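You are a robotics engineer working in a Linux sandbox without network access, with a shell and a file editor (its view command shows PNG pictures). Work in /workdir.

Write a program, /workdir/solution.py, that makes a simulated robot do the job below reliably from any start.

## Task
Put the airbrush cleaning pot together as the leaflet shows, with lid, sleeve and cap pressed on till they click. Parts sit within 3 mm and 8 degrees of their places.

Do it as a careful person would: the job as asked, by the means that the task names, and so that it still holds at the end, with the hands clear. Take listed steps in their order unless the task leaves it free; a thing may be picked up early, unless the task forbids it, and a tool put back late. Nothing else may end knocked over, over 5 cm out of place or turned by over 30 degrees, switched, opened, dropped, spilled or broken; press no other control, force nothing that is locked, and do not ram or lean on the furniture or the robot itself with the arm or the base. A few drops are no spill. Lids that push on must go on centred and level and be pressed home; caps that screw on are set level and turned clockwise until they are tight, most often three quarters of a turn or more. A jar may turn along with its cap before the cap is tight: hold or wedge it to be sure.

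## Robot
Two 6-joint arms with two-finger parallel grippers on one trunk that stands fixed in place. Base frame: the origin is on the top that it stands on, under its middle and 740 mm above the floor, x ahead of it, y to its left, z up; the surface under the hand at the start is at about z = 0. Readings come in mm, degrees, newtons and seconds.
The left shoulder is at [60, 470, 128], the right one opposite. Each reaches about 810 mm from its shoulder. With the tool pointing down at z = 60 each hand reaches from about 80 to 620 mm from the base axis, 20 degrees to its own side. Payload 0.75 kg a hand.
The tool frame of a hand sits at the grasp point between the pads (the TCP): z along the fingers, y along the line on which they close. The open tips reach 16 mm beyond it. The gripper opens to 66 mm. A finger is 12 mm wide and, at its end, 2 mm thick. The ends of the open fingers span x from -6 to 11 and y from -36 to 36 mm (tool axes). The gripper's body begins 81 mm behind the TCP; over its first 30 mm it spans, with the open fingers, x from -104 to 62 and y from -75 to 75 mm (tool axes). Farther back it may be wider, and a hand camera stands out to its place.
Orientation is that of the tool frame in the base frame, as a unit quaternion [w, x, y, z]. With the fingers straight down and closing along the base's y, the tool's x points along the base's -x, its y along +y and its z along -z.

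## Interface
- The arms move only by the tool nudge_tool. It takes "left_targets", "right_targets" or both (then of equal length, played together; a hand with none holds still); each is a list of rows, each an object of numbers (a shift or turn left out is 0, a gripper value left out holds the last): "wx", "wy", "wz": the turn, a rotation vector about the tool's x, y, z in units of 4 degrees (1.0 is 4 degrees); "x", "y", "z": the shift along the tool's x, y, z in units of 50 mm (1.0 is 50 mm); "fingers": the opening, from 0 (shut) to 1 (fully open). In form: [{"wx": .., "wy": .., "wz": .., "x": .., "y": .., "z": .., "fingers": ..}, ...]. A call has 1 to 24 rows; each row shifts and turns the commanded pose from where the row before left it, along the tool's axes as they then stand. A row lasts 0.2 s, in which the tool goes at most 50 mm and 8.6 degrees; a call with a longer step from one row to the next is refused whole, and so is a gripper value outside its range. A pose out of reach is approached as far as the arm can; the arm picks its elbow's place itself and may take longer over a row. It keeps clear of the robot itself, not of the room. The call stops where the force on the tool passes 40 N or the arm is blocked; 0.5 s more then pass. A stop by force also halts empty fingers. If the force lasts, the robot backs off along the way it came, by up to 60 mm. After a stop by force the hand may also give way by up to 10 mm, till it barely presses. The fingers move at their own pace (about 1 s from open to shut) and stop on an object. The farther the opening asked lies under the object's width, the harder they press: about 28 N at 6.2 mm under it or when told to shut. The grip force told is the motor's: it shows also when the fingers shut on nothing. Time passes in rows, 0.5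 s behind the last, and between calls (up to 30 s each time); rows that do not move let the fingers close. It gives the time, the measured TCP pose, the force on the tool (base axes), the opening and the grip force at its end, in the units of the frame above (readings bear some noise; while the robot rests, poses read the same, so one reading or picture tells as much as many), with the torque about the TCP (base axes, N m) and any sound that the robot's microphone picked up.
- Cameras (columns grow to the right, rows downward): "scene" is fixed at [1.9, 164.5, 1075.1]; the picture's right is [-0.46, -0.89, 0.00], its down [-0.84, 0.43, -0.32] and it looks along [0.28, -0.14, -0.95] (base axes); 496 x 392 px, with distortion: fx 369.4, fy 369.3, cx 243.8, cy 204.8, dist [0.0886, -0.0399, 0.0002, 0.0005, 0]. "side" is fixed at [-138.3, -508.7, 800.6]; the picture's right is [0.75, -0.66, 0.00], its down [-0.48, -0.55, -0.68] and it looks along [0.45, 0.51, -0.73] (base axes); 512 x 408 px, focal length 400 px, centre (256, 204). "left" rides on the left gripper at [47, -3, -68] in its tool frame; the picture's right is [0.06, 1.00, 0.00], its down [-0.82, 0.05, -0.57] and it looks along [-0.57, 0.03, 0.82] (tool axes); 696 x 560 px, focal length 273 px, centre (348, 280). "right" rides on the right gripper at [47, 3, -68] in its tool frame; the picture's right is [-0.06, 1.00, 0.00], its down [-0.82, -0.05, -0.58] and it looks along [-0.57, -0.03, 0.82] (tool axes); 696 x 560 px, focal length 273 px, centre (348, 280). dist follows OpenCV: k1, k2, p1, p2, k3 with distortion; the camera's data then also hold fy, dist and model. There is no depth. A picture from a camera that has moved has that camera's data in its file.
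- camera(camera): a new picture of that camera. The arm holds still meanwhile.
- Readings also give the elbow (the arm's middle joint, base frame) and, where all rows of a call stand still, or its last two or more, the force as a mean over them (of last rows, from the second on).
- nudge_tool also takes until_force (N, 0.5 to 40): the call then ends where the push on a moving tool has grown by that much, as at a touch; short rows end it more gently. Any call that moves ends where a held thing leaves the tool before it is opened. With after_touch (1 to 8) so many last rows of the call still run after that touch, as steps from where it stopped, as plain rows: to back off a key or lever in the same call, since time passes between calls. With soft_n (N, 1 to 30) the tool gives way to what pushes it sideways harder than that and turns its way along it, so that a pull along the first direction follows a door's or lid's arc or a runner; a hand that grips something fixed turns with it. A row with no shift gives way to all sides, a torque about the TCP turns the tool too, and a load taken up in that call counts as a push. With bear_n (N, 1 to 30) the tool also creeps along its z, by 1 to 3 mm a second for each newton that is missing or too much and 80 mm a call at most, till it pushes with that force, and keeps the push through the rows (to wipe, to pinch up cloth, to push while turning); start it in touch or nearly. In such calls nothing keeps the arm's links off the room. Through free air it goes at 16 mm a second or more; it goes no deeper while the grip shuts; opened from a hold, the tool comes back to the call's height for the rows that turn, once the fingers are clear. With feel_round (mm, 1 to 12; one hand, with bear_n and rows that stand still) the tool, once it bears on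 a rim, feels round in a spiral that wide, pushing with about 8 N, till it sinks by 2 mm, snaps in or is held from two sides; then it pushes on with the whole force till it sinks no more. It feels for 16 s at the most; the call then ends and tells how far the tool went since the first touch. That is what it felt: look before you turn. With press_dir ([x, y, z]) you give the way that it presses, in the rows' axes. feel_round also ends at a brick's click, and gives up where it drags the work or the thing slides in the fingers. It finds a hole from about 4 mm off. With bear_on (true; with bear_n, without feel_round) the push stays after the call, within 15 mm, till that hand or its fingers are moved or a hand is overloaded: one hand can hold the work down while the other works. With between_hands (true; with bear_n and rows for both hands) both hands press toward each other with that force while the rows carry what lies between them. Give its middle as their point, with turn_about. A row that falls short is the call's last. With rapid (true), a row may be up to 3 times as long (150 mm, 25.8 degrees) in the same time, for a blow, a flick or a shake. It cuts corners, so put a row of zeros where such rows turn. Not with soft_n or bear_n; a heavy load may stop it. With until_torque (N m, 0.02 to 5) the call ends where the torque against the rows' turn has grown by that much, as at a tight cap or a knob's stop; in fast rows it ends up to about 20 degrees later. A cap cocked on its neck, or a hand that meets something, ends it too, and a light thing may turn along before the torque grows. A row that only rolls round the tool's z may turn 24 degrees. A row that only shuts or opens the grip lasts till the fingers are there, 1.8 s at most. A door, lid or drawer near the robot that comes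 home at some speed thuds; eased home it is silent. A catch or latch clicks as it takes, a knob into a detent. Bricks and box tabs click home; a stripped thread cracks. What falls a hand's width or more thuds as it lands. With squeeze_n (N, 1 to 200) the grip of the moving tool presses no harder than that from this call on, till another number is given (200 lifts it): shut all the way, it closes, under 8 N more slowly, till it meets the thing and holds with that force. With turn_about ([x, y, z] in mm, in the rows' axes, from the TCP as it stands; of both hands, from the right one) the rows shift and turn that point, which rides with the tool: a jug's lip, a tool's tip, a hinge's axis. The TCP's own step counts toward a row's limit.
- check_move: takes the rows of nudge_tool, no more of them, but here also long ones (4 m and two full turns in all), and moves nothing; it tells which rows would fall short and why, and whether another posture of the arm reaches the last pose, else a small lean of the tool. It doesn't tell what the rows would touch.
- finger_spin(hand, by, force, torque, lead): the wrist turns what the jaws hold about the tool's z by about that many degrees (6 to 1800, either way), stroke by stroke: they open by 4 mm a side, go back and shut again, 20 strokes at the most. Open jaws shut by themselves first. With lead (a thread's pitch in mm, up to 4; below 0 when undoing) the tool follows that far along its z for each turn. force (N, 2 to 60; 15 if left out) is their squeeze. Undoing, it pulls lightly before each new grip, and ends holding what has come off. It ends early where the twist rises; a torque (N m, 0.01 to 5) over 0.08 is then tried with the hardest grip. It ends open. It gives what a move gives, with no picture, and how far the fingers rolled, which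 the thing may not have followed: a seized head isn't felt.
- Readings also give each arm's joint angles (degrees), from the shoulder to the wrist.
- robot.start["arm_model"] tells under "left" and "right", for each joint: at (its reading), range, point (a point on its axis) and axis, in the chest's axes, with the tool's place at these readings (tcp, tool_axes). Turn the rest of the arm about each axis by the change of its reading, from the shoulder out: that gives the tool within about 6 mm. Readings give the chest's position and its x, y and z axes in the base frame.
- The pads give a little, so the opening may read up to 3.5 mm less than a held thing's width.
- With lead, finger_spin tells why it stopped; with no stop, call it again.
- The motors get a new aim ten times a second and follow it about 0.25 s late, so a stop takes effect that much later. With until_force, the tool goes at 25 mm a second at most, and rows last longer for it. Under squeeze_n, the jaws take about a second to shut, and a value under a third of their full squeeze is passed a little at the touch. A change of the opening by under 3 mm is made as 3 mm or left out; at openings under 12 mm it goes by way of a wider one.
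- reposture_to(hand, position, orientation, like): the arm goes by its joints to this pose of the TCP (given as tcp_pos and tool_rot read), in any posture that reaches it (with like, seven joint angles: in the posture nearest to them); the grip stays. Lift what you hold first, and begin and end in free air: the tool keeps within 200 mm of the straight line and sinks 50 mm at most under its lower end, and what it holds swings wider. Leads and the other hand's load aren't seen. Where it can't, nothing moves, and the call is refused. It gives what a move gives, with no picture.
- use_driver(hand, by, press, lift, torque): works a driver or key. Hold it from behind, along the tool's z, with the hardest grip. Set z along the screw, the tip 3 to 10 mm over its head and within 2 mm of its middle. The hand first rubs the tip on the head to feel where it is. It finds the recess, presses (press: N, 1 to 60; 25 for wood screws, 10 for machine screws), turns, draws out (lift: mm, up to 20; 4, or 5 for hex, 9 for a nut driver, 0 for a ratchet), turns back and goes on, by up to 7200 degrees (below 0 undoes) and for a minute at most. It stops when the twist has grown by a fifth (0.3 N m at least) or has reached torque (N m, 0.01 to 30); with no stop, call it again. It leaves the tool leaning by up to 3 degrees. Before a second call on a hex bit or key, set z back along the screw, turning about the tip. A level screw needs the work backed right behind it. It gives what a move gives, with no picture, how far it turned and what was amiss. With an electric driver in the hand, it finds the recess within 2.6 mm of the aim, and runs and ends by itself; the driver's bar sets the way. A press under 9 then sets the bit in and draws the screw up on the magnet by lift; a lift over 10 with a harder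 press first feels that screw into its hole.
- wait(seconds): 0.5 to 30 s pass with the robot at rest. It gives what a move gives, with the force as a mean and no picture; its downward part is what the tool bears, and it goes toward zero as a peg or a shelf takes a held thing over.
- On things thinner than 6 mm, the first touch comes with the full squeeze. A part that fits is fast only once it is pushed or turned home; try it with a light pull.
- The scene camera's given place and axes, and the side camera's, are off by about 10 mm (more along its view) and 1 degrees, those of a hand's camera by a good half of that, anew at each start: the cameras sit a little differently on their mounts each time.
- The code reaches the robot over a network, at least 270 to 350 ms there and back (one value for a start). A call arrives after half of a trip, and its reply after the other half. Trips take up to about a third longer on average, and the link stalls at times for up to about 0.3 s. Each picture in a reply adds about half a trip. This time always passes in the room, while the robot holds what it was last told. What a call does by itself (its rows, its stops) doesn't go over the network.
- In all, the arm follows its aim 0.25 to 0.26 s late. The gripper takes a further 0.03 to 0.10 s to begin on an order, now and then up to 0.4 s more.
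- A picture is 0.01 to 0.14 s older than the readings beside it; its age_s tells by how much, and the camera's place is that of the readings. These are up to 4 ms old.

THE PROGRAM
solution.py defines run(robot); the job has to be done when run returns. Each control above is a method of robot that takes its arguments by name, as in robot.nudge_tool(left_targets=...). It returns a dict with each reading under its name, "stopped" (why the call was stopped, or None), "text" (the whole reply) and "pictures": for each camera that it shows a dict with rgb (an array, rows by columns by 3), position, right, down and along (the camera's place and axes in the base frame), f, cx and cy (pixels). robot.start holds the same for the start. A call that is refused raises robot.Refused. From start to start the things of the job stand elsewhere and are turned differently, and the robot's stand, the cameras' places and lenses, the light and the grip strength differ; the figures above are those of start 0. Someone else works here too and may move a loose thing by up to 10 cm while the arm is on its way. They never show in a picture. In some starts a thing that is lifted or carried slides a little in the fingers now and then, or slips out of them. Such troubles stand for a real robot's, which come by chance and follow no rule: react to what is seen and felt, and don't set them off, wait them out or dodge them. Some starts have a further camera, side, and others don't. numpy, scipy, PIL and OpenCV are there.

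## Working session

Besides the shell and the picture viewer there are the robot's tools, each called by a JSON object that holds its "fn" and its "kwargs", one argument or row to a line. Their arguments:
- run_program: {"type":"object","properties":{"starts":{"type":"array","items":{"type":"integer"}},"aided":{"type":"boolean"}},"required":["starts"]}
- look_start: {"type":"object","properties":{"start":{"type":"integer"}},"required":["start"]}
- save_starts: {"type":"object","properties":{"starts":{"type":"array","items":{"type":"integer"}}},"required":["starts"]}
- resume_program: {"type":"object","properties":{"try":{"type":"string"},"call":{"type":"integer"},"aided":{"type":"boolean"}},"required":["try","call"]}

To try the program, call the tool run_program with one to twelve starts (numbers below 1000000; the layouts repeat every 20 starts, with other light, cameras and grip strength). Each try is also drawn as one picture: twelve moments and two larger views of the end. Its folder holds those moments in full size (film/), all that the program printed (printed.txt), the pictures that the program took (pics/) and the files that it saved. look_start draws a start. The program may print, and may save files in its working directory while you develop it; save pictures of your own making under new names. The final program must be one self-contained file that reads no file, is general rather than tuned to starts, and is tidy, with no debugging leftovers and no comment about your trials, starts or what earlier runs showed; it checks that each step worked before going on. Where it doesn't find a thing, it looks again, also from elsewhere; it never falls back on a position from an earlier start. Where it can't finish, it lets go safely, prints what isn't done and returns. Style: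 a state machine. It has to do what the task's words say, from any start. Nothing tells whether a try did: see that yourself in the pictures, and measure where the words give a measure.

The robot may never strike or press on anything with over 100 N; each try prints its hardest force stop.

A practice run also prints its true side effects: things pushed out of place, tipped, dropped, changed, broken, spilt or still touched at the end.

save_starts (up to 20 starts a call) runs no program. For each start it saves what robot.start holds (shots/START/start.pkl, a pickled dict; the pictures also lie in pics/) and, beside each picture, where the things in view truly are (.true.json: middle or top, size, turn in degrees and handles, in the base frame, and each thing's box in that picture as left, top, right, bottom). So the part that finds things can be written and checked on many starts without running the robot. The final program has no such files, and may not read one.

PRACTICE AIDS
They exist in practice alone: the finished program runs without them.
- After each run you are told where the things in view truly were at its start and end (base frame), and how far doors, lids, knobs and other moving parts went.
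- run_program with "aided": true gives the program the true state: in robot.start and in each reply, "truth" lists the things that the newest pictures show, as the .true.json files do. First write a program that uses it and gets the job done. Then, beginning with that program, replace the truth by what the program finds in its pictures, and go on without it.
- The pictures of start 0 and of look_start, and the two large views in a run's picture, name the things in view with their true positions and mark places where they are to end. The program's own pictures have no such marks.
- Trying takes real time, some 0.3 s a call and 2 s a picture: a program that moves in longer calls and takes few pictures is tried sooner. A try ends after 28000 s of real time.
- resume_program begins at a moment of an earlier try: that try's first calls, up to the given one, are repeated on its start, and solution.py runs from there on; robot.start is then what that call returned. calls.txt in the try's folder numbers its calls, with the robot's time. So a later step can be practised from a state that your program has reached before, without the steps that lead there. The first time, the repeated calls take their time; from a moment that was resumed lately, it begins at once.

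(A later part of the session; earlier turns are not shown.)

```bash
cd /workdir && ls && ls runs && wc -l src/*.py my/*.py && cat runs/006_start10/log.txt && cat runs/006_start4/log.txt
```

```text
my
pics
runs
shots
solution.py
src
start0
002_start10
003_start10
004_start10
004_start15
004_start4
005_start10
006_start10
006_start4
   98 src/a_geometry.py
   83 src/b_chain.py
  191 src/c_camera.py
  157 src/d_calibration.py
  121 src/e_arm.py
   24 my/a1.py
   23 my/a2.py
   29 my/a3.py
   25 my/a4.py
   20 my/a5.py
   22 my/a6.py
   68 my/base.py
   12 my/c.py
   25 my/dev.py
   22 my/e1.py
   20 my/e2.py
   16 my/e3.py
   48 my/e4.py
   83 my/fing.py
    3 my/ld.py
   18 my/mont.py
   95 my/slam.py
   11 my/v.py
 1214 total
fingers True
fingers True
calib True 39
[ 1.16 -0.16  0.37 -2.96  0.76  0.31  0.12  2.42  0.58 -0.07 -0.07 -0.1  -0.36 -0.35 -0.86 -0.17  0.34  0.17  0.01]
[ 0.15  0.55 -0.48  0.79 -0.03  1.26 -0.12 -2.42 -1.39  0.07 -0.44 -0.26 -0.42 -0.06  0.42  0.22 -0.02  0.13  0.02]
arrive [ 2.23 -2.95 -4.45]
   8 [-0.31  0.35 -7.04] [ 0.88  1.3  -3.77] [ 2.13 -0.18  2.16] [ 0.86 -1.15  2.02] [-1.25  0.96  0.06] [-1.25  1.06 -0.04] 0.39
   3 [-0.6   1.24  3.84] [ 0.31 -0.14  0.08] 0.2
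   0 [ 0.88 -0.52 -0.69] [-0.18 -0.04 -1.51] [-0.94  0.57  0.3 ] [-0.05 -1.04  1.93] [ 0.87 -0.82  1.51] [ 0.66 -0.28  0.39] 0.24
   -3 [-0.21  0.26 -2.21] [-0.46 -0.12 -1.72] [ 0.73  0.87 -1.52] [1.27 0.04 0.38] [0.5  0.01 1.07] [-0.7   0.98 -2.51] 0.41
arrive [ 0.71 -0.23 -0.25]
   8 [0.61 0.03 0.  ] [-0.2   0.38  0.91] [-0.48  0.64  0.18] [-0.42  0.36  0.19] [-0.78  0.03  0.18] [ 0.32 -0.24  1.29] 0.42
   3 [ 0.22  0.4  -1.76] [1.01 0.9  1.34] [ 0.26 -0.59  2.05] [-0.65 -0.01 -0.57] [-1.04  0.26 -1.58] [-0.48 -0.23  0.62] 0.31
   0 [ 1.06  0.04 -0.3 ] [ 0.32 -0.57  1.66] [0.32 0.36 0.03] 0.45
   -3 [-2.74 -0.42 -1.3 ] [0.1  1.18 0.01] [ 0.56 -1.25  2.67] [-0.52 -2.13  2.58] [1.81 0.67 0.46] [ 1.59  0.89 -0.48] 0.52
arrive [ 0.2  -0.2  -1.13]
   8 [-0.03  0.75 -0.19] [-0.93 -0.26  0.9 ] [-0.84 -0.64  1.93] [-0.39 -0.69  1.4 ] [0.87 0.21 0.23] [-0.34  1.94 -3.17] 0.43
   3 [-1.13  0.91 -2.55] [-0.2   0.44  0.14] 0.19
   0 [ 0.69  0.46 -0.28] [0.31 0.41 1.62] [ 0.16 -0.66  3.34] [ 0.61 -0.52  2.92] [ 0.57 -0.52  2.14] [-0.76 -0.06 -1.36] 0.4
   -3 [-0.33 -0.52 -1.58] [ 0.4  -0.62 -0.79] [-0.07  0.59  0.  ] [0.65 1.28 0.64] [-0.09 -1.12  1.66] [-0.43 -0.98  0.46] 0.27
arrive [  1.27   0.15 -14.24]
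   8 [ 0.67 -1.71 -6.42] [-0.88 -1.75  2.65] [-0.14 -0.33 -0.57] 0.25
   3 [-0.08  0.19  4.31] [-0.05 -0.84  5.49] [-1.06  0.72  2.85] [-0.76  0.95  0.77] [ 0.44 -0.27  0.67] [ 0.34 -0.56 -0.22] 0.12
   0 [-0.04 -0.27  1.8 ] [ 1.28 -0.33  1.54] [ 1.03  0.66 -0.87] [-0.1   0.98 -2.12] [ 0.26 -0.26  1.2 ] [-0.63 -0.52  0.98] 0.26
   -3 [ 0.26 -0.14 -2.36] [ 0.51  0.07 -3.07] [-0.72  0.52  1.06] [-0.86  0.64  0.95] [-0.86  0.75  0.55] [0.31 0.3  2.55] 0.66
arrive [-0.7  -1.05 -1.89]
   8 [ 0.08  0.86 -3.43] [-0.35  0.09 -0.22] 0.17
   3 [ 0.2  -0.43  0.44] [ 0.25 -0.35  2.63] [ 0.35 -0.06  2.43] [-0.76  0.77  1.02] [-0.25  0.38  0.52] [ 0.4  -0.82  1.12] 0.38
   0 [-1.98  0.25 -3.03] [ 1.63 -2.    4.17] [ 1.91 -1.44  3.01] [-0.93 -0.88 -0.53] [-1.17 -0.08 -1.51] [-0.6   0.6  -0.89] 0.52
   -3 [-0.29  1.   -1.23] [-0.36 -0.37  1.2 ] [-0.79 -0.04  0.76] [0.17 0.21 1.02] [ 0.46 -0.3   1.33] [ 0.74 -0.73  0.67] 0.41
pot lid [-0.04 -0.03 -0.08  0.01  0.01 -0.  ]
pot lid [-0.06  0.   -0.04  0.01  0.   -0.  ]
pot lid [ 0.02 -0.07 -0.08 -0.   -0.   -0.01]
pot lid [-0.07 -0.05  0.08 -0.02  0.01  0.  ]
pot lid [-0.14 -0.03 -0.02 -0.02  0.   -0.01]
forked rest [-0.04 -0.16 -0.11 -0.   -0.    0.01]
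forked rest [-0.01 -0.05  0.05 -0.01 -0.01  0.  ]
forked rest [ 0.01 -0.01 -0.05  0.02  0.    0.01]
forked rest [ 0.08 -0.08 -0.02 -0.01 -0.01 -0.  ]
forked rest [-0.11 -0.23 -0.03 -0.03  0.01 -0.02]
arrive [ 1.48  1.73 -0.75]
   8 [ 1.87 -0.13  0.41] [ 0.4  -0.43  1.8 ] [-0.15 -1.09  0.85] [-2.4   0.82  1.44] [ 0.5  -0.57  1.37] [ 0.82 -0.51 -0.66] 0.42
   3 [ 0.4  -0.85 -2.62] [-0.54 -0.16  1.15] [-0.48  0.01  2.43] [ 0.94 -0.31  0.72] [0.49 0.59 0.72] [-0.98  0.26 -1.12] 0.42
   0 [ 0.9   0.07 -1.  ] [0.43 0.07 0.7 ] [-0.67  0.4   0.42] [ 0.58 -0.63 -0.3 ] [-0.22  0.51  0.53] [0.05 0.64 0.85] 0.51
   -3 [ 0.81 -0.78 -2.45] [-0.78  0.5   1.41] [ 0.69 -0.52  1.21] [-1.03 -0.07  0.65] [-0.47  0.44 -0.34] [ 0.46  0.37 -0.31] 0.3
arrive [-1.76  0.35 -1.14]
   8 [-0.42 -0.33 -0.14] [0.09 0.18 1.56] [0.06 0.27 1.37] [0.26 0.15 0.93] [-0.13 -0.05  0.23] 0.31
   3 [ 0.77  0.65 -2.15] [-0.62 -0.21  1.6 ] [-0.71 -0.3   1.51] [-0.5  -0.3   1.41] [-0.01  0.17  0.77] 0.25
   0 [ 0.48  0.21 -1.17] [-0.84 -0.32 -1.39] [0.35 0.48 1.01] [ 0.31 -0.45  0.88] [0.41 1.3  1.73] [ 0.1   0.57 -0.22] 0.12
   -3 [ 0.46 -0.95 -3.22] [-0.04 -0.58  0.37] [0.66 0.87 3.42] [0.43 0.74 1.79] [-0.57 -0.07 -0.42] [ 0.03 -0.56 -2.94] 0.51
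arrive [-0.02 -1.05 -4.58]
   8 [0.46 0.46 0.08] [-0.16  0.18  1.19] [-1.64 -0.03  0.68] [-1.05 -0.36  0.76] [0.69 0.3  1.7 ] [ 0.95  0.31 -1.96] 0.55
   3 [-0.21  0.46 -4.8 ] [ 0.36 -0.39  1.01] [0.49 0.2  1.6 ] [-0.77 -0.43  0.78] [-0.88 -0.48  0.35] [ 1.05 -0.41  1.7 ] 0.69
   0 [ 0.1   0.17 -1.33] [-0.2   0.27 -0.83] [-1.5  -0.77 -0.66] [ 1.89 -0.27  2.22] [ 1.16 -0.14 -0.13] [ 0.2   0.13 -0.76] 0.53
   -3 [-0.33  0.31 -3.17] [ 0.01 -0.95 -0.43] [0.26 1.07 1.34] [-1.08 -0.33 -2.83] [ 0.04 -1.6  -1.09] [1.61 0.31 3.48] 0.72
arrive [ 1.37 -0.26  0.68]
   8 [ 0.75 -0.42 -0.21] [-0.7   0.31  1.39] [0.83 0.15 1.82] [ 0.41 -0.61 -0.01] [-0.64  0.57 -0.23] [-0.54  0.47 -0.43] 0.32
   3 [ 0.61 -0.64 -1.33] [-0.91  0.48  2.12] [-0.81  0.48  2.22] [ 0.4   0.53 -0.3 ] [-0.07 -0.88 -1.96] [-0.37 -0.04 -0.94] 0.27
   0 [-0.41  0.15 -0.29] 0.25
   -3 [0.04 0.36 0.61] 0.25
arrive [0.44 0.35 0.52]
   8 [-0.25 -0.14  0.32] 0.08
   3 [ 0.39 -0.53  0.32] [-0.08 -0.13  0.82] 0.21
   0 [-0.3  -0.95 -0.48] [-0.21 -0.3   0.75] [ 0.21 -0.43  0.53] [-0.2   0.17  0.73] 0.22
   -3 [-0.31 -0.26 -1.29] [-0.14 -0.22  1.54] [ 0.5  -0.02  1.93] [0.05 0.58 1.23] [-0.78 -0.64 -0.97] [ 0.1  -1.3  -1.62] 0.6
glass jar [-0.01 -0.08  0.05 -0.    0.02 -0.01]
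glass jar [-0.06 -0.04  0.05  0.01  0.01 -0.01]
glass jar [ 0.03  0.12 -0.11 -0.   -0.    0.01]
rubber inlet sleeve [-0.06 -0.11 -0.   -0.02  0.02 -0.01]
rubber inlet sleeve [-0.08 -0.11 -0.    0.    0.01  0.01]
rubber inlet sleeve [ 0.05 -0.02  0.06  0.   -0.    0.  ]
rubber inlet sleeve [-0.05 -0.09 -0.03 -0.02 -0.   -0.  ]
filter cap [-0.09 -0.09 -0.1  -0.01  0.01 -0.02]
filter cap [-0.08 -0.13 -0.07  0.01 -0.    0.  ]
[ 1.18 -0.21  0.39 -2.93  0.77  0.35  0.13  2.33  0.42 -0.08 -0.06 -0.43 -0.15 -0.39 -0.91 -0.37  0.34  0.17  0.01]
[ 0.14  0.57 -0.41  0.79 -0.07  1.29 -0.13 -2.33 -1.4   0.12 -0.45  0.01 -0.43 -0.11  0.48  0.18 -0.    0.12  0.02]
fingers True
fingers True
calib True 38
[ 1.08 -0.19  0.32 -1.96  0.23 -0.34  0.1   1.61 -0.37  0.04 -0.04 -0.05  0.    0.08 -0.97 -0.14  0.2   0.16  0.  ]
[-0.   -0.46 -0.25  1.32 -1.08 -0.31 -0.1  -1.61 -1.18  0.05  0.54 -0.12 -0.48 -0.46  0.37  0.1  -0.15  0.03 -0.01]
arrive [ 3.2  -2.49  0.55]
   8 [0.61 0.74 0.69] [0.34 0.52 1.19] [-0.62 -0.6   1.08] [-0.73  1.95 -1.24] [ 0.22 -0.61  0.88] [ 0.52 -0.16 -0.44] 0.43
   3 [ 0.3  -1.11 -0.93] [0.15 0.6  0.91] [0.73 0.09 1.08] [-0.69  0.4   0.73] [ 0.25 -1.66  1.42] [ 1.02 -1.04  1.02] 0.31
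   0 [ 0.87  1.09 -1.78] [-2.02  0.1   1.42] [-1.48  0.26  1.57] [-0.22  0.66  1.64] [ 0.55  0.31 -0.55] [ 0.81  0.29 -0.61] 0.28
   -3 [ 0.04 -0.04 -1.57] [-0.34  0.15  0.5 ] 0.37
arrive [ 2.79  0.99 -2.11]
   8 [ 1.03  0.76 -1.08] [-0.09  0.23  0.  ] 0.26
   3 [-1.05 -0.32  0.35] [-0.7  -0.79  0.55] [-0.12 -0.78  0.34] [ 0.55  0.91 -2.09] [-0.43 -0.08 -0.36] 0.24
   0 [1.3  0.39 0.71] [1.01 0.96 0.56] [ 0.2  -0.32  0.3 ] 0.45
   -3 [ 1.15 -0.67  0.96] [-0.09  0.62  0.35] [-0.73 -0.9   1.23] [ 1.49  1.5  -1.  ] [ 1.06  2.05 -1.45] [-0.3  -0.03 -0.02] 0.39
arrive [ 1.32 -0.05  0.07]
   8 [ 0.89 -0.6   0.66] [-0.64  0.63  0.87] [-0.31  0.92  1.86] [ 0.12  0.38 -0.25] 0.28
   3 [-1.41 -0.59  0.44] [-0.96 -0.74  2.33] [ 0.55 -1.36  1.55] [ 0.51 -0.42  0.85] [0.37 0.11 0.64] [-0.61 -0.08 -0.46] 0.63
   0 [-0.3   0.24 -2.05] [ 2.32 -1.28  1.36] [ 0.29 -0.88  1.14] [-0.45  0.56 -0.27] [-0.55  0.16  0.33] [-0.55 -0.04  0.43] 0.27
   -3 [0.05 0.29 0.91] [ 0.79 -0.58  0.73] [-0.56  0.88 -1.79] [-1.02  1.33 -0.68] [ 2.56 -1.19  2.73] [ 0.49 -1.73  2.35] 0.29
arrive [-2.01 -1.56 -6.32]
   8 [-1.15  0.15 -0.38] [0.43 0.58 0.45] [-0.38 -0.63  0.84] [-0.41  1.51 -3.08] [-0.18 -0.21  2.24] [ 0.03 -0.41  2.93] 0.37
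   3 [-1.29  0.77 -2.95] [ 0.51 -0.2   2.38] [ 0.6  -0.76  2.31] [0.09 0.02 0.39] 0.17
   0 [ 0.11  0.43 -0.73] [-1.14 -0.67  2.48] [0.08 0.68 1.08] [0.63 0.21 1.17] [-0.67 -0.72  0.58] [ 0.21  1.17 -1.64] 0.4
   -3 [-0.09  2.06 -2.44] [-1.93 -0.81  0.29] [-0.26 -0.95  1.72] [-0.19 -0.84  1.32] [ 0.78  0.72 -1.48] [ 0.08 -0.05 -1.51] 0.28
arrive [-0.05  0.19 -1.47]
   8 [ 0.1  -0.37 -0.02] 0.39
   3 [-0.61 -0.54  3.3 ] [0.79 0.89 2.61] [-0.39 -0.76 -0.4 ] [ 0.8   0.04 -0.38] [ 0.09  0.72 -1.17] [-0.28  0.38 -0.74] 0.64
   0 [-0.02 -0.62 -1.97] [ 0.88  0.5  -0.13] [-0.04  1.22 -0.64] [ 0.65 -2.74  3.27] [ 1.01 -1.45  1.51] [-0.15  1.2  -0.72] 0.19
   -3 [-1.02  1.06 -2.38] [-0.79  0.74 -1.47] [ 0.15 -0.19  1.44] [0.74 0.11 1.54] [-0.11 -0.42  0.46] 0.21
pot lid [ 0.    0.12  0.02 -0.    0.01  0.02]
pot lid [ 0.04 -0.    0.1   0.01 -0.01 -0.  ]
pot lid [ 0.04  0.01 -0.06 -0.02 -0.    0.01]
pot lid [0.01 0.02 0.1  0.01 0.   0.02]
pot lid [ 0.    0.01  0.02  0.   -0.01  0.01]
forked rest [ 0.01 -0.06 -0.05 -0.   -0.    0.02]
forked rest [ 0.11 -0.04  0.    0.01  0.01 -0.01]
forked rest [-0.03 -0.06  0.02 -0.01  0.01  0.01]
forked rest [ 0.11  0.04 -0.09  0.01 -0.01  0.01]
forked rest [-0.08 -0.07  0.09 -0.02  0.01 -0.01]
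arrive [-1.01  2.03 -2.39]
   8 [-1.23  0.02 -0.62] [ 0.   -0.87  1.1 ] [-0.45 -0.56  1.83] [-0.24  0.24  1.23] [ 0.67  0.53 -1.12] [-0.11 -1.28 -3.88] 0.35
   3 [ 1.05 -0.72 -3.87] [ 0.57 -0.4   0.33] [0.72 1.71 2.39] [-0.09  1.39  1.55] [-0.31  0.97  1.22] [-0.94  0.36  0.8 ] 0.33
   0 [-1.1  -0.95 -0.31] [-0.69 -0.96  0.38] [ 0.11 -0.76 -0.43] [ 0.4  -0.06 -0.02] 0.41
   -3 [-0.16 -0.27 -1.11] [-0.45 -0.06  1.24] [0.58 1.57 1.89] [0.96 0.93 0.72] [-0.34  0.04  1.14] [-0.54 -0.46  0.73] 0.26
arrive [-2.45 -1.38 -2.34]
   8 [-0.4   1.    1.35] [-0.03 -0.73 -0.04] [-0.55 -0.73 -0.35] [-0.53  0.79  1.12] [-0.19  0.47 -1.97] [-0.28 -0.22 -1.66] 0.46
   3 [ 0.26 -0.6   0.6 ] [ 0.33 -0.5   1.01] [-0.29 -0.01  1.02] [0.51 1.08 0.4 ] [0.06 0.98 0.2 ] [-0.02  0.47 -0.13] 0.18
   0 [ 0.63 -0.34 -0.81] [-0.09  0.15  1.32] [-0.31  0.15  1.62] [-0.25  0.24 -0.02] 0.39
   -3 [-1.2   0.16 -2.77] [0.1  0.7  1.76] [ 0.47 -0.3   0.82] [ 0.4  -0.71 -0.11] [-1.34  0.1  -0.28] [ 0.53 -0.2   0.22] 0.41
arrive [-0.89 -0.34  1.05]
   8 [-0.64  0.09  0.22] [ 0.16 -0.3   0.73] 0.09
   3 [ 0.16 -1.34 -0.19] [-0.34 -1.02  1.05] [-1.08  0.07  0.65] [-0.    1.48 -0.65] [ 0.84  1.09 -0.64] [0.53 0.69 0.56] 0.18
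   0 [-0.03  0.08 -0.04] 0.16
   -3 [ 0.17 -0.45  0.76] [0.38 0.46 1.69] [-0.27  0.83  0.04] [ 0.73 -0.68 -1.51] [1.99 0.02 0.82] [-0.14  0.13  0.85] 0.22
arrive [-2.53  1.6  -0.02]
   8 [-1.39 -0.29  1.33] [ 1.97 -0.4   1.29] [ 0.32 -0.24  0.37] 0.11
   3 [0.38 0.01 1.57] [0.5  0.24 2.51] [-1.24 -0.16 -2.42] [ 2.57 -0.41 -1.09] [ 2.91 -0.57  2.17] [-0.69  0.17 -0.77] 0.45
   0 [-0.41  0.42 -0.9 ] [-0.09  0.62  3.83] [ 0.35 -1.35  1.73] [ 0.61  1.03 -1.8 ] [-0.49  0.35 -0.17] [-0.2  -0.46 -0.18] 0.32
   -3 [-0.18 -1.59 -0.9 ] [0.73 0.43 0.84] [ 0.51  0.93 -0.17] [-0.55  0.29 -1.01] [ 0.44 -0.51  0.09] [-0.59  0.55  0.57] 0.06
arrive [-4.33 -0.36  0.37]
   8 [-1.16  0.72  1.43] [ 0.87 -0.9   1.17] [1.46 0.18 1.76] [ 0.11 -0.04  0.03] 0.29
   3 [-0.13 -0.6  -0.28] [0.41 0.44 1.79] [0.27 0.22 0.25] 0.53
   0 [-0.9  -0.55  2.74] [-1.15 -0.77  1.91] [-0.61 -0.61 -1.76] [1.2  0.59 1.57] [0.44 0.54 0.51] [-0.56 -0.1  -0.04] 0.51
   -3 [-0.67 -0.48 -1.51] [1.2  1.87 3.2 ] [1.64 1.77 2.69] [0.09 0.45 0.15] 0.3
glass jar [ 0.02 -0.09  0.02 -0.01 -0.   -0.01]
glass jar [-0.04  0.    0.   -0.    0.    0.  ]
glass jar [ 0.07  0.11 -0.09 -0.    0.    0.01]
glass jar [-0.07  0.09 -0.12 -0.01  0.01  0.01]
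rubber inlet sleeve [-0.    0.01  0.04  0.   -0.01  0.01]
rubber inlet sleeve [ 0.03 -0.06 -0.06  0.   -0.   -0.  ]
rubber inlet sleeve [ 0.01 -0.08  0.07  0.   -0.    0.  ]
rubber inlet sleeve [-0.11 -0.01  0.01  0.    0.    0.02]
rubber inlet sleeve [ 0.04  0.    0.03 -0.   -0.   -0.  ]
filter cap [ 0.04 -0.08  0.02 -0.   -0.   -0.01]
filter cap [ 0.01  0.03  0.03 -0.01  0.01 -0.  ]
filter cap [-0.03  0.04  0.1   0.01 -0.01  0.  ]
filter cap [-0.01  0.04 -0.06  0.01  0.01 -0.  ]
filter cap [-0.05 -0.05  0.03  0.    0.01  0.01]
felt filter [-0.04 -0.13  0.04 -0.01 -0.    0.01]
felt filter [-0.01  0.02  0.02 -0.01  0.    0.01]
felt filter [ 0.01 -0.05 -0.05  0.03  0.   -0.  ]
felt filter [-0.13  0.08  0.02  0.01  0.01 -0.01]
felt filter [ 0.04 -0.01  0.01 -0.   -0.01  0.01]
[ 1.09 -0.05  0.34 -1.99  0.21 -0.38  0.11  1.84  0.18 -0.08 -0.11 -0.27 -0.1   0.05 -1.01 -0.05  0.17  0.15  0.  ]
[ 0.03 -0.47 -0.28  1.32 -1.08 -0.31 -0.11 -1.84 -0.79 -0.01  0.55 -0.2  -0.35 -0.53  0.36  0.21 -0.16  0.03 -0.01]
```

```bash
cd /workdir && cat src/a_geometry.py src/b_chain.py src/c_camera.py
```

```text
"""Puts the airbrush cleaning pot together: lid, inlet sleeve, rest, felt filter, cap.

Lengths are in mm and angles in degrees.  A pose is a 4 x 4 matrix in the base frame.
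"""
import itertools

import cv2
import numpy as np
from scipy.spatial.transform import Rotation

SIDES = ("left", "right")
EX, EY, EZ = np.eye(3)


# ---------------------------------------------------------------------------- geometry

def turn(vector):
    """Rotation matrix (or matrices) of a rotation vector."""
    return Rotation.from_rotvec(np.radians(vector)).as_matrix()


def turn_of(matrix):
    """Rotation vector (or vectors) of a rotation matrix."""
    return np.degrees(Rotation.from_matrix(matrix).as_rotvec())


def about(axis, angle):
    """Rotation matrix (or matrices) about axis number 0, 1 or 2."""
    angle = np.radians(angle)
    i, j = (axis + 1) % 3, (axis + 2) % 3
    matrix = np.zeros(np.shape(angle) + (3, 3))
    matrix[..., axis, axis] = 1
    matrix[..., i, i] = matrix[..., j, j] = np.cos(angle)
    matrix[..., j, i] = np.sin(angle)
    matrix[..., i, j] = -np.sin(angle)
    return matrix


def pose(position=(0, 0, 0), axes=np.eye(3)):
    shape = np.broadcast_shapes(np.shape(position)[:-1], np.shape(axes)[:-2])
    matrix = np.zeros(shape + (4, 4))
    matrix[..., :3, :3], matrix[..., :3, 3], matrix[..., 3, 3] = axes, position, 1
    return matrix


def inverse(frame):
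    axes = np.swapaxes(frame[..., :3, :3], -1, -2)
    return pose(-(axes @ frame[..., :3, 3:])[..., 0], axes)


def apply(frame, points):
    """Points (n x 3, or one) given in the frame's axes, in the axes that the frame is given in."""
    if frame.ndim > 2:
        return points @ np.swapaxes(frame[..., :3, :3], -1, -2) + frame[..., None, :3, 3]
    return points @ frame[:3, :3].T + frame[:3, 3]


def shifted(frame, shift):
    return pose(frame[..., :3, 3] + shift, frame[..., :3, :3])


def between(first, second, share):
    """The pose that lies the given share of the way from one pose to another."""
    step = turn_of(first[:3, :3].T @ second[:3, :3])
    share = np.asarray(share, float)[..., None]
    return pose(first[:3, 3] + share * (second[:3, 3] - first[:3, 3]), first[:3, :3] @ turn(share * step))


def gap(first, second):
    """Distance and angle from one pose to another."""
    return size(second[:3, 3] - first[:3, 3]), size(turn_of(first[:3, :3].T @ second[:3, :3]))


def size(vector):
    return np.linalg.norm(vector, axis=-1)


def unit(vector):
    return vector / (size(vector)[..., None] + 1e-12)


def heading(vector):
    return np.degrees(np.arctan2(vector[..., 1], vector[..., 0]))


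def wrapped(angle):
    return (angle + 180) % 360 - 180


def angle_between(first, second):
    return np.degrees(np.arccos(np.clip(np.sum(unit(first) * unit(second), -1), -1, 1)))


def hand_axes(azimuth, lean=0.0):
    """Tool axes with the fingers down and the camera facing the azimuth; leaning lowers the camera."""
    return about(2, azimuth) @ about(1, 180 - np.asarray(lean, float))


# ---------------------------------------------------------------------------- kinematics

class Chain:
    """One arm's kinematics, as its motors read them or, given a fit, as they truly are.

    A fit holds six joint offsets, the foot's shift (3) and tilt (2) and two link length errors.
    """

    JOINTS = [0, 1, 3, 4, 5, 6]
    NO_FIT = np.zeros(13)

    def __init__(self, start, side):
        model = start["arm_model"][side]
        chest = pose(start["chest position"], np.array(start["chest axes"]).T)
        points = apply(chest, np.array(model["point"]))[self.JOINTS]
        way = np.sign(model["axis"][0][2])
        self.signs = np.array([way, 1, 1, way, 1, way])
        self.low, self.high = np.sort(np.array(model["range"])[self.JOINTS] * self.signs[:, None]).T
        self.shoulder = points[1]
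        upper = points[2] - points[1]
        self.upper, self.fore = size(upper), size(points[4] - points[2])
        self.hand = size(apply(chest, np.array(model["tcp"])) - points[4])
        at = np.array(model["at"])[self.JOINTS] * self.signs
        upper = (about(2, at[0]) @ about(1, at[1])).T @ upper
        self.crook = np.degrees(np.arctan2(upper[0], upper[2]))

    def foot(self, fit):
        return pose(self.shoulder + fit[6:9], about(0, fit[9]) @ about(1, fit[10]))

    def links(self, joints, fit=NO_FIT):
        """Elbow, wrist and tool pose at these joint readings."""
        q = np.moveaxis(joints + fit[:6], -1, 0)
        foot = self.foot(fit)
        waist = foot[:3, :3] @ about(2, q[0])
        elbow = foot[:3, 3] + (waist @ about(1, q[1] + self.crook))[..., 2] * (self.upper + fit[11])
        fore = waist @ about(1, q[1] + q[2])
        wrist = elbow + fore[..., 2] * (self.fore + fit[12])
        axes = fore @ about(2, q[3]) @ about(1, q[4]) @ about(2, q[5])
        return elbow, wrist, pose(wrist + axes[..., 2] * self.hand, axes)

    def tool(self, joints, fit=NO_FIT):
        return self.links(joints, fit)[2]

    def joints(self, tool, fit=NO_FIT):
        """Joint readings at which the tool has this pose; out of reach, the elbow comes out straight."""
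        tool = inverse(self.foot(fit)) @ tool
        wrist = tool[..., :3, 3] - tool[..., :3, 2] * self.hand
        upper, fore = self.upper + fit[11], self.fore + fit[12]
        bend = np.arccos(np.clip((size(wrist) ** 2 - upper ** 2 - fore ** 2) / (2 * upper * fore), -1, 1))
        rise = np.arctan2(size(wrist[..., :2]), wrist[..., 2])
        rise -= np.arctan2(fore * np.sin(bend), upper + fore * np.cos(bend))
        q = [heading(wrist), np.degrees(rise) - self.crook, np.degrees(bend) + self.crook]
        m = np.swapaxes(about(2, q[0]) @ about(1, q[1] + q[2]), -1, -2) @ tool[..., :3, :3]
        q += [heading(m[..., :2, 2]), np.degrees(np.arccos(np.clip(m[..., 2, 2], -1, 1))),
              np.degrees(np.arctan2(m[..., 2, 1], -m[..., 2, 0]))]
        return np.stack(q, -1) - fit[:6]

    def jacobian(self, joints, point=np.zeros(3)):
        """Shift of a point of the tool and turn of the tool for each degree of each joint (6 x 6)."""
        tools = self.tool(joints + np.vstack([np.zeros(6), np.eye(6) * 0.01]))
        places = apply(tools, np.array([point], float))[:, 0]
        return np.hstack([places[1:] - places[0], turn_of(tools[1:, :3, :3] @ tools[0, :3, :3].T)]).T / 0.01


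def read_pose(reply, side):
    w, x, y, z = reply[side + "_tool_rot"]
    return pose(reply[side + "_tcp_pos"], Rotation.from_quat([x, y, z, w]).as_matrix())


def camera_pose(picture):
    axes = np.array([picture["right"], picture["down"], picture["along"]]).T
    return pose(picture["position"], Rotation.from_matrix(axes).as_matrix())


def rows_along(poses):
    """Rows for nudge_tool that lead from the first pose through the others."""
    rows = []
    for step in inverse(poses[:-1]) @ poses[1:]:
        values = np.r_[step[:3, 3] / 50, turn_of(step[:3, :3]) / 4]
        rows.append(dict(zip(("x", "y", "z", "wx", "wy", "wz"), map(float, values))))
    return rows


# ---------------------------------------------------------------------------- hand cameras

BOARD_Z = 12.0
OPEN = 66.0
FINGERTIPS = np.array([2.5, 0.0, 15.8])
# One finger in tool axes, y counted from its pad: three edges of its outline, and convex pieces that cover it.
FINGER_EDGES = [((13.9, 14.06, -12.57), (7.85, 1.17, 17.29), 14, 0.0, 0.92),
                ((5.14, -0.03, 15.8), (-1.68, -0.08, 15.72), 8, 0.2, 0.8),
                ((-1.68, -0.08, 15.72), (-17.47, 4.36, -27.6), 24, 0.05, 1.0)]
FINGER_CUTS = [(15.9, -1.8, 7.0, -0.1, 1.6), (-12.6, -12.2, 14.2, 2.6, 14.4), (-30.0, -18.8, 19.5, 4.4, 20.0),
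               (-48.0, -26.0, 28.0, 5.5, 25.0), (-74.0, -27.0, 22.0, 5.5, 27.0)]


def finger_cuts(opening):
    """Corners of the fingers' cross-sections: finger x section x corner x 3."""
    return np.array([[[(x, way * (opening / 2 + y), z) for x in (x0, x1) for y in (y0, y1)]
                      for z, x0, x1, y0, y1 in FINGER_CUTS] for way in (-1, 1)])


def sample(image, pixels):
    """The image's values at pixel places of any shape."""
    flat = pixels.reshape(-1, pixels.shape[-2], 2).astype(np.float32)
    values = cv2.remap(image, flat, None, cv2.INTER_LINEAR, borderMode=cv2.BORDER_REPLICATE)
    return values.reshape(pixels.shape[:-1] + image.shape[2:])


def blur(image, width):
    return cv2.GaussianBlur(image, (0, 0), width)


class Lens:
    def __init__(self, picture):
        self.focal = np.array([picture["f"], picture.get("fy", picture["f"])])
        self.centre = np.array([picture["cx"], picture["cy"]]) - 0.5
        self.matrix = np.array([[self.focal[0], 0, self.centre[0]], [0, self.focal[1], self.centre[1]], [0, 0, 1]])
        self.distortion = np.asarray(picture.get("dist", np.zeros(5)), float)

    def pixels(self, points):
        """Pixels of points given in the camera's axes."""
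        flat = points[..., :2] / np.maximum(points[..., 2:], 2.0)
        if self.distortion.any():
            square = np.minimum(np.sum(flat ** 2, -1, keepdims=True), 1.5)
            flat = flat * (1 + self.distortion[0] * square + self.distortion[1] * square ** 2)
        return flat * self.focal + self.centre

    def rays(self, pixels):
        flat = (pixels - self.centre) / self.focal
        if self.distortion.any():
            flat = cv2.undistortPoints(pixels.reshape(-1, 1, 2).astype(float), self.matrix, self.distortion)
        return np.concatenate([flat.reshape(pixels.shape), np.ones(pixels.shape[:-1] + (1,))], -1)


class Rig:
    """What is known of one arm and its camera: the chain's fit (13), the hand's shift (3), the camera's turn (3)."""

    SPREAD = np.array([1.2, 1.0, 1.0, 2.5, 2.0, 2.0, 1.5, 1.5, 1.5, 0.4, 0.4, 0.6, 0.6] + [0.6] * 3 + [0.25] * 3)

    def __init__(self, start, side):
        self.side = side
        self.chain = Chain(start, side)
        self.told_mount = inverse(read_pose(start, side)) @ camera_pose(start["pictures"][side])
        self.finger_mount = self.told_mount
        self.values = np.zeros(len(self.SPREAD))

    def tool(self, joints, values=None):
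        """The tool's true pose at these joint readings."""
        values = self.values if values is None else values
        return self.chain.tool(joints, values[:13]) @ pose(values[13:16])

    def joints(self, tool):
        """The joint readings at which the tool truly has this pose."""
        return self.chain.joints(tool @ pose(-self.values[13:16]), self.values[:13])

    def mount(self, values=None):
        """The camera's pose in the tool's axes."""
        values = self.values if values is None else values
        return pose(FINGERTIPS, turn(values[16:])) @ pose(-FINGERTIPS) @ self.finger_mount

    def camera(self, joints, values=None):
        return self.tool(joints, values) @ self.mount(values)

    def fit_fingers(self, views):
        """Finds the camera's true place on the hand from the outline of the open fingers."""
        lens = views[0].lens
        grey = blur(np.mean([view.rgb.mean(2) for view in views], 0).astype(np.float32), 0.8)
        points, tangents = [], []
        for way, (first, last, count, low, high) in itertools.product((-1, 1), FINGER_EDGES):
            first, last = ((np.array(end) + EY * OPEN / 2) * (1, way, 1) for end in (first, last))
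            points += list(first + np.linspace(low, high, count)[:, None] * (last - first))
            tangents += [way * (last - first)] * count
        points, tangents = np.array(points), unit(np.array(tangents))

        def mount_at(change):
            return pose(self.told_mount[:3, 3] + change[:3], turn(change[3:]) @ self.told_mount[:3, :3])

        def outline(change):
            return outline_pixels(lens, inverse(mount_at(change)), points, tangents)

        normals = outline(np.zeros(6))[1]
        shifts = np.array(list(itertools.product(np.arange(-21, 22, 1.5), repeat=3)))
        pixels = lens.pixels(apply(inverse(self.told_mount), points - shifts[:, None]))
        shade = np.log(grey + 15)
        contrast = np.clip(sample(shade, pixels + 3 * normals) - sample(shade, pixels - 3 * normals), -0.5, 0.7)
        change = np.r_[shifts[contrast.mean(1).argmax()], 0, 0, 0]
        hold = 0.3 / np.array([8, 8, 8, 0.5, 0.5, 0.5])
        for reach in (8, 5, 3, 2, 2):
            pixels, normals = outline(change)
            steps = np.arange(-reach - 0.75, reach + 0.8, 0.25)
            profile = sample(grey, pixels[:, None] + steps[:, None] * normals[:, None])
            offsets, strength = peak(profile[:, 6:] - profile[:, :-6], steps[3:-3])
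            slopes = np.array([np.sum((outline(change + step)[0] - pixels) * normals, 1) / 0.01
                               for step in np.eye(6) * 0.01]).T
            change = change + robust_step(slopes, offsets, strength > 8, reach / 5, hold, -change)
        self.finger_mount = mount_at(change)
        return np.median(np.abs(offsets)) < 0.5


def outline_pixels(lens, frame, points, tangents):
    """Pixels of an outline's points, and its normals there; frame leads into the camera's axes."""
    pixels = lens.pixels(apply(frame, points))
    along = unit(lens.pixels(apply(frame, points + 0.01 * tangents)) - pixels)
    return pixels, along[:, ::-1] * (-1, 1)


def peak(scores, steps):
    """Place and height of each row's highest peak."""
    best = scores.max(1)
    near = np.abs(steps - steps[scores.argmax(1), None]) < 1.8
    weights = np.clip(scores - 0.6 * best[:, None], 0, None) * near + 1e-9
    return (weights * steps).sum(1) / weights.sum(1), best


def robust_step(slopes, misses, weights, scale, hold, pull):
    """The least-squares step that discounts outliers; hold ties each unknown to its entry of pull."""
    step = np.zeros(slopes.shape[1])
    for softness in (4, 2, 1, 1):
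        trust = weights / (1 + ((misses - slopes @ step) / (scale * softness)) ** 2)
        normal = slopes.T @ (slopes * trust[:, None]) + np.diag(hold ** 2)
        step = np.linalg.solve(normal, slopes.T @ (misses * trust) + hold ** 2 * pull)
    return step


class View:
    """A picture, and where the camera truly was when it took it."""

    def __init__(self, picture, rig=None, opening=OPEN):
        self.rig, self.opening = rig, opening
        self.rgb = picture["rgb"]
        self.lens = Lens(picture)
        self.told = camera_pose(picture)
        self.joints = rig.chain.joints(self.told @ inverse(rig.told_mount)) if rig else None
        self.jitter = np.zeros(6)

    @property
    def camera(self):
        if not self.rig:
            return self.told
        camera = self.rig.camera(self.joints)
        return pose(camera[:3, 3] + self.jitter[:3], turn(self.jitter[3:]) @ camera[:3, :3])

    @property
    def tool(self):
        return self.camera @ inverse(self.rig.mount())

    def pixels(self, points):
        return self.lens.pixels(apply(inverse(self.camera), points))

    def on_level(self, pixels, height=BOARD_Z):
        """Where the pixels' rays meet a level plane."""
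        camera = self.camera
        rays = self.lens.rays(pixels) @ camera[:3, :3].T
        return camera[:3, 3] + rays * (height - camera[2, 3]) / np.minimum(rays[..., 2:], -0.05)

    def clear(self, margin=3):
        """Mask of the pixels that the hand's own fingers leave free."""
        mask = np.ones(self.rgb.shape[:2], np.uint8)
        if self.rig:
            for cuts in self.lens.pixels(apply(inverse(self.rig.mount()), finger_cuts(self.opening))):
                for piece in zip(cuts[:-1], cuts[1:]):
                    cv2.fillConvexPoly(mask, cv2.convexHull(np.round(np.vstack(piece)).astype(np.int32)), 0)
        return cv2.erode(mask, np.ones((2 * margin + 1,) * 2, np.uint8), borderValue=0)

    def wood(self):
        """Mask of the pixels that show the board, with its paint specks."""
        red, green, blue = np.moveaxis(blur(self.rgb.astype(np.float32), 1.5) + 4, -1, 0)
        other = (blue > 0.73 * red) | (red < 90) | (green < 0.55 * red)
        _, labels, stats, _ = cv2.connectedComponentsWithStats(other.astype(np.uint8))
        speck = (stats[:, cv2.CC_STAT_AREA] < 500)[labels] & (green > 75)
        return cv2.erode((~other | speck).astype(np.uint8) & self.clear(), np.ones((7, 7), np.uint8))
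```

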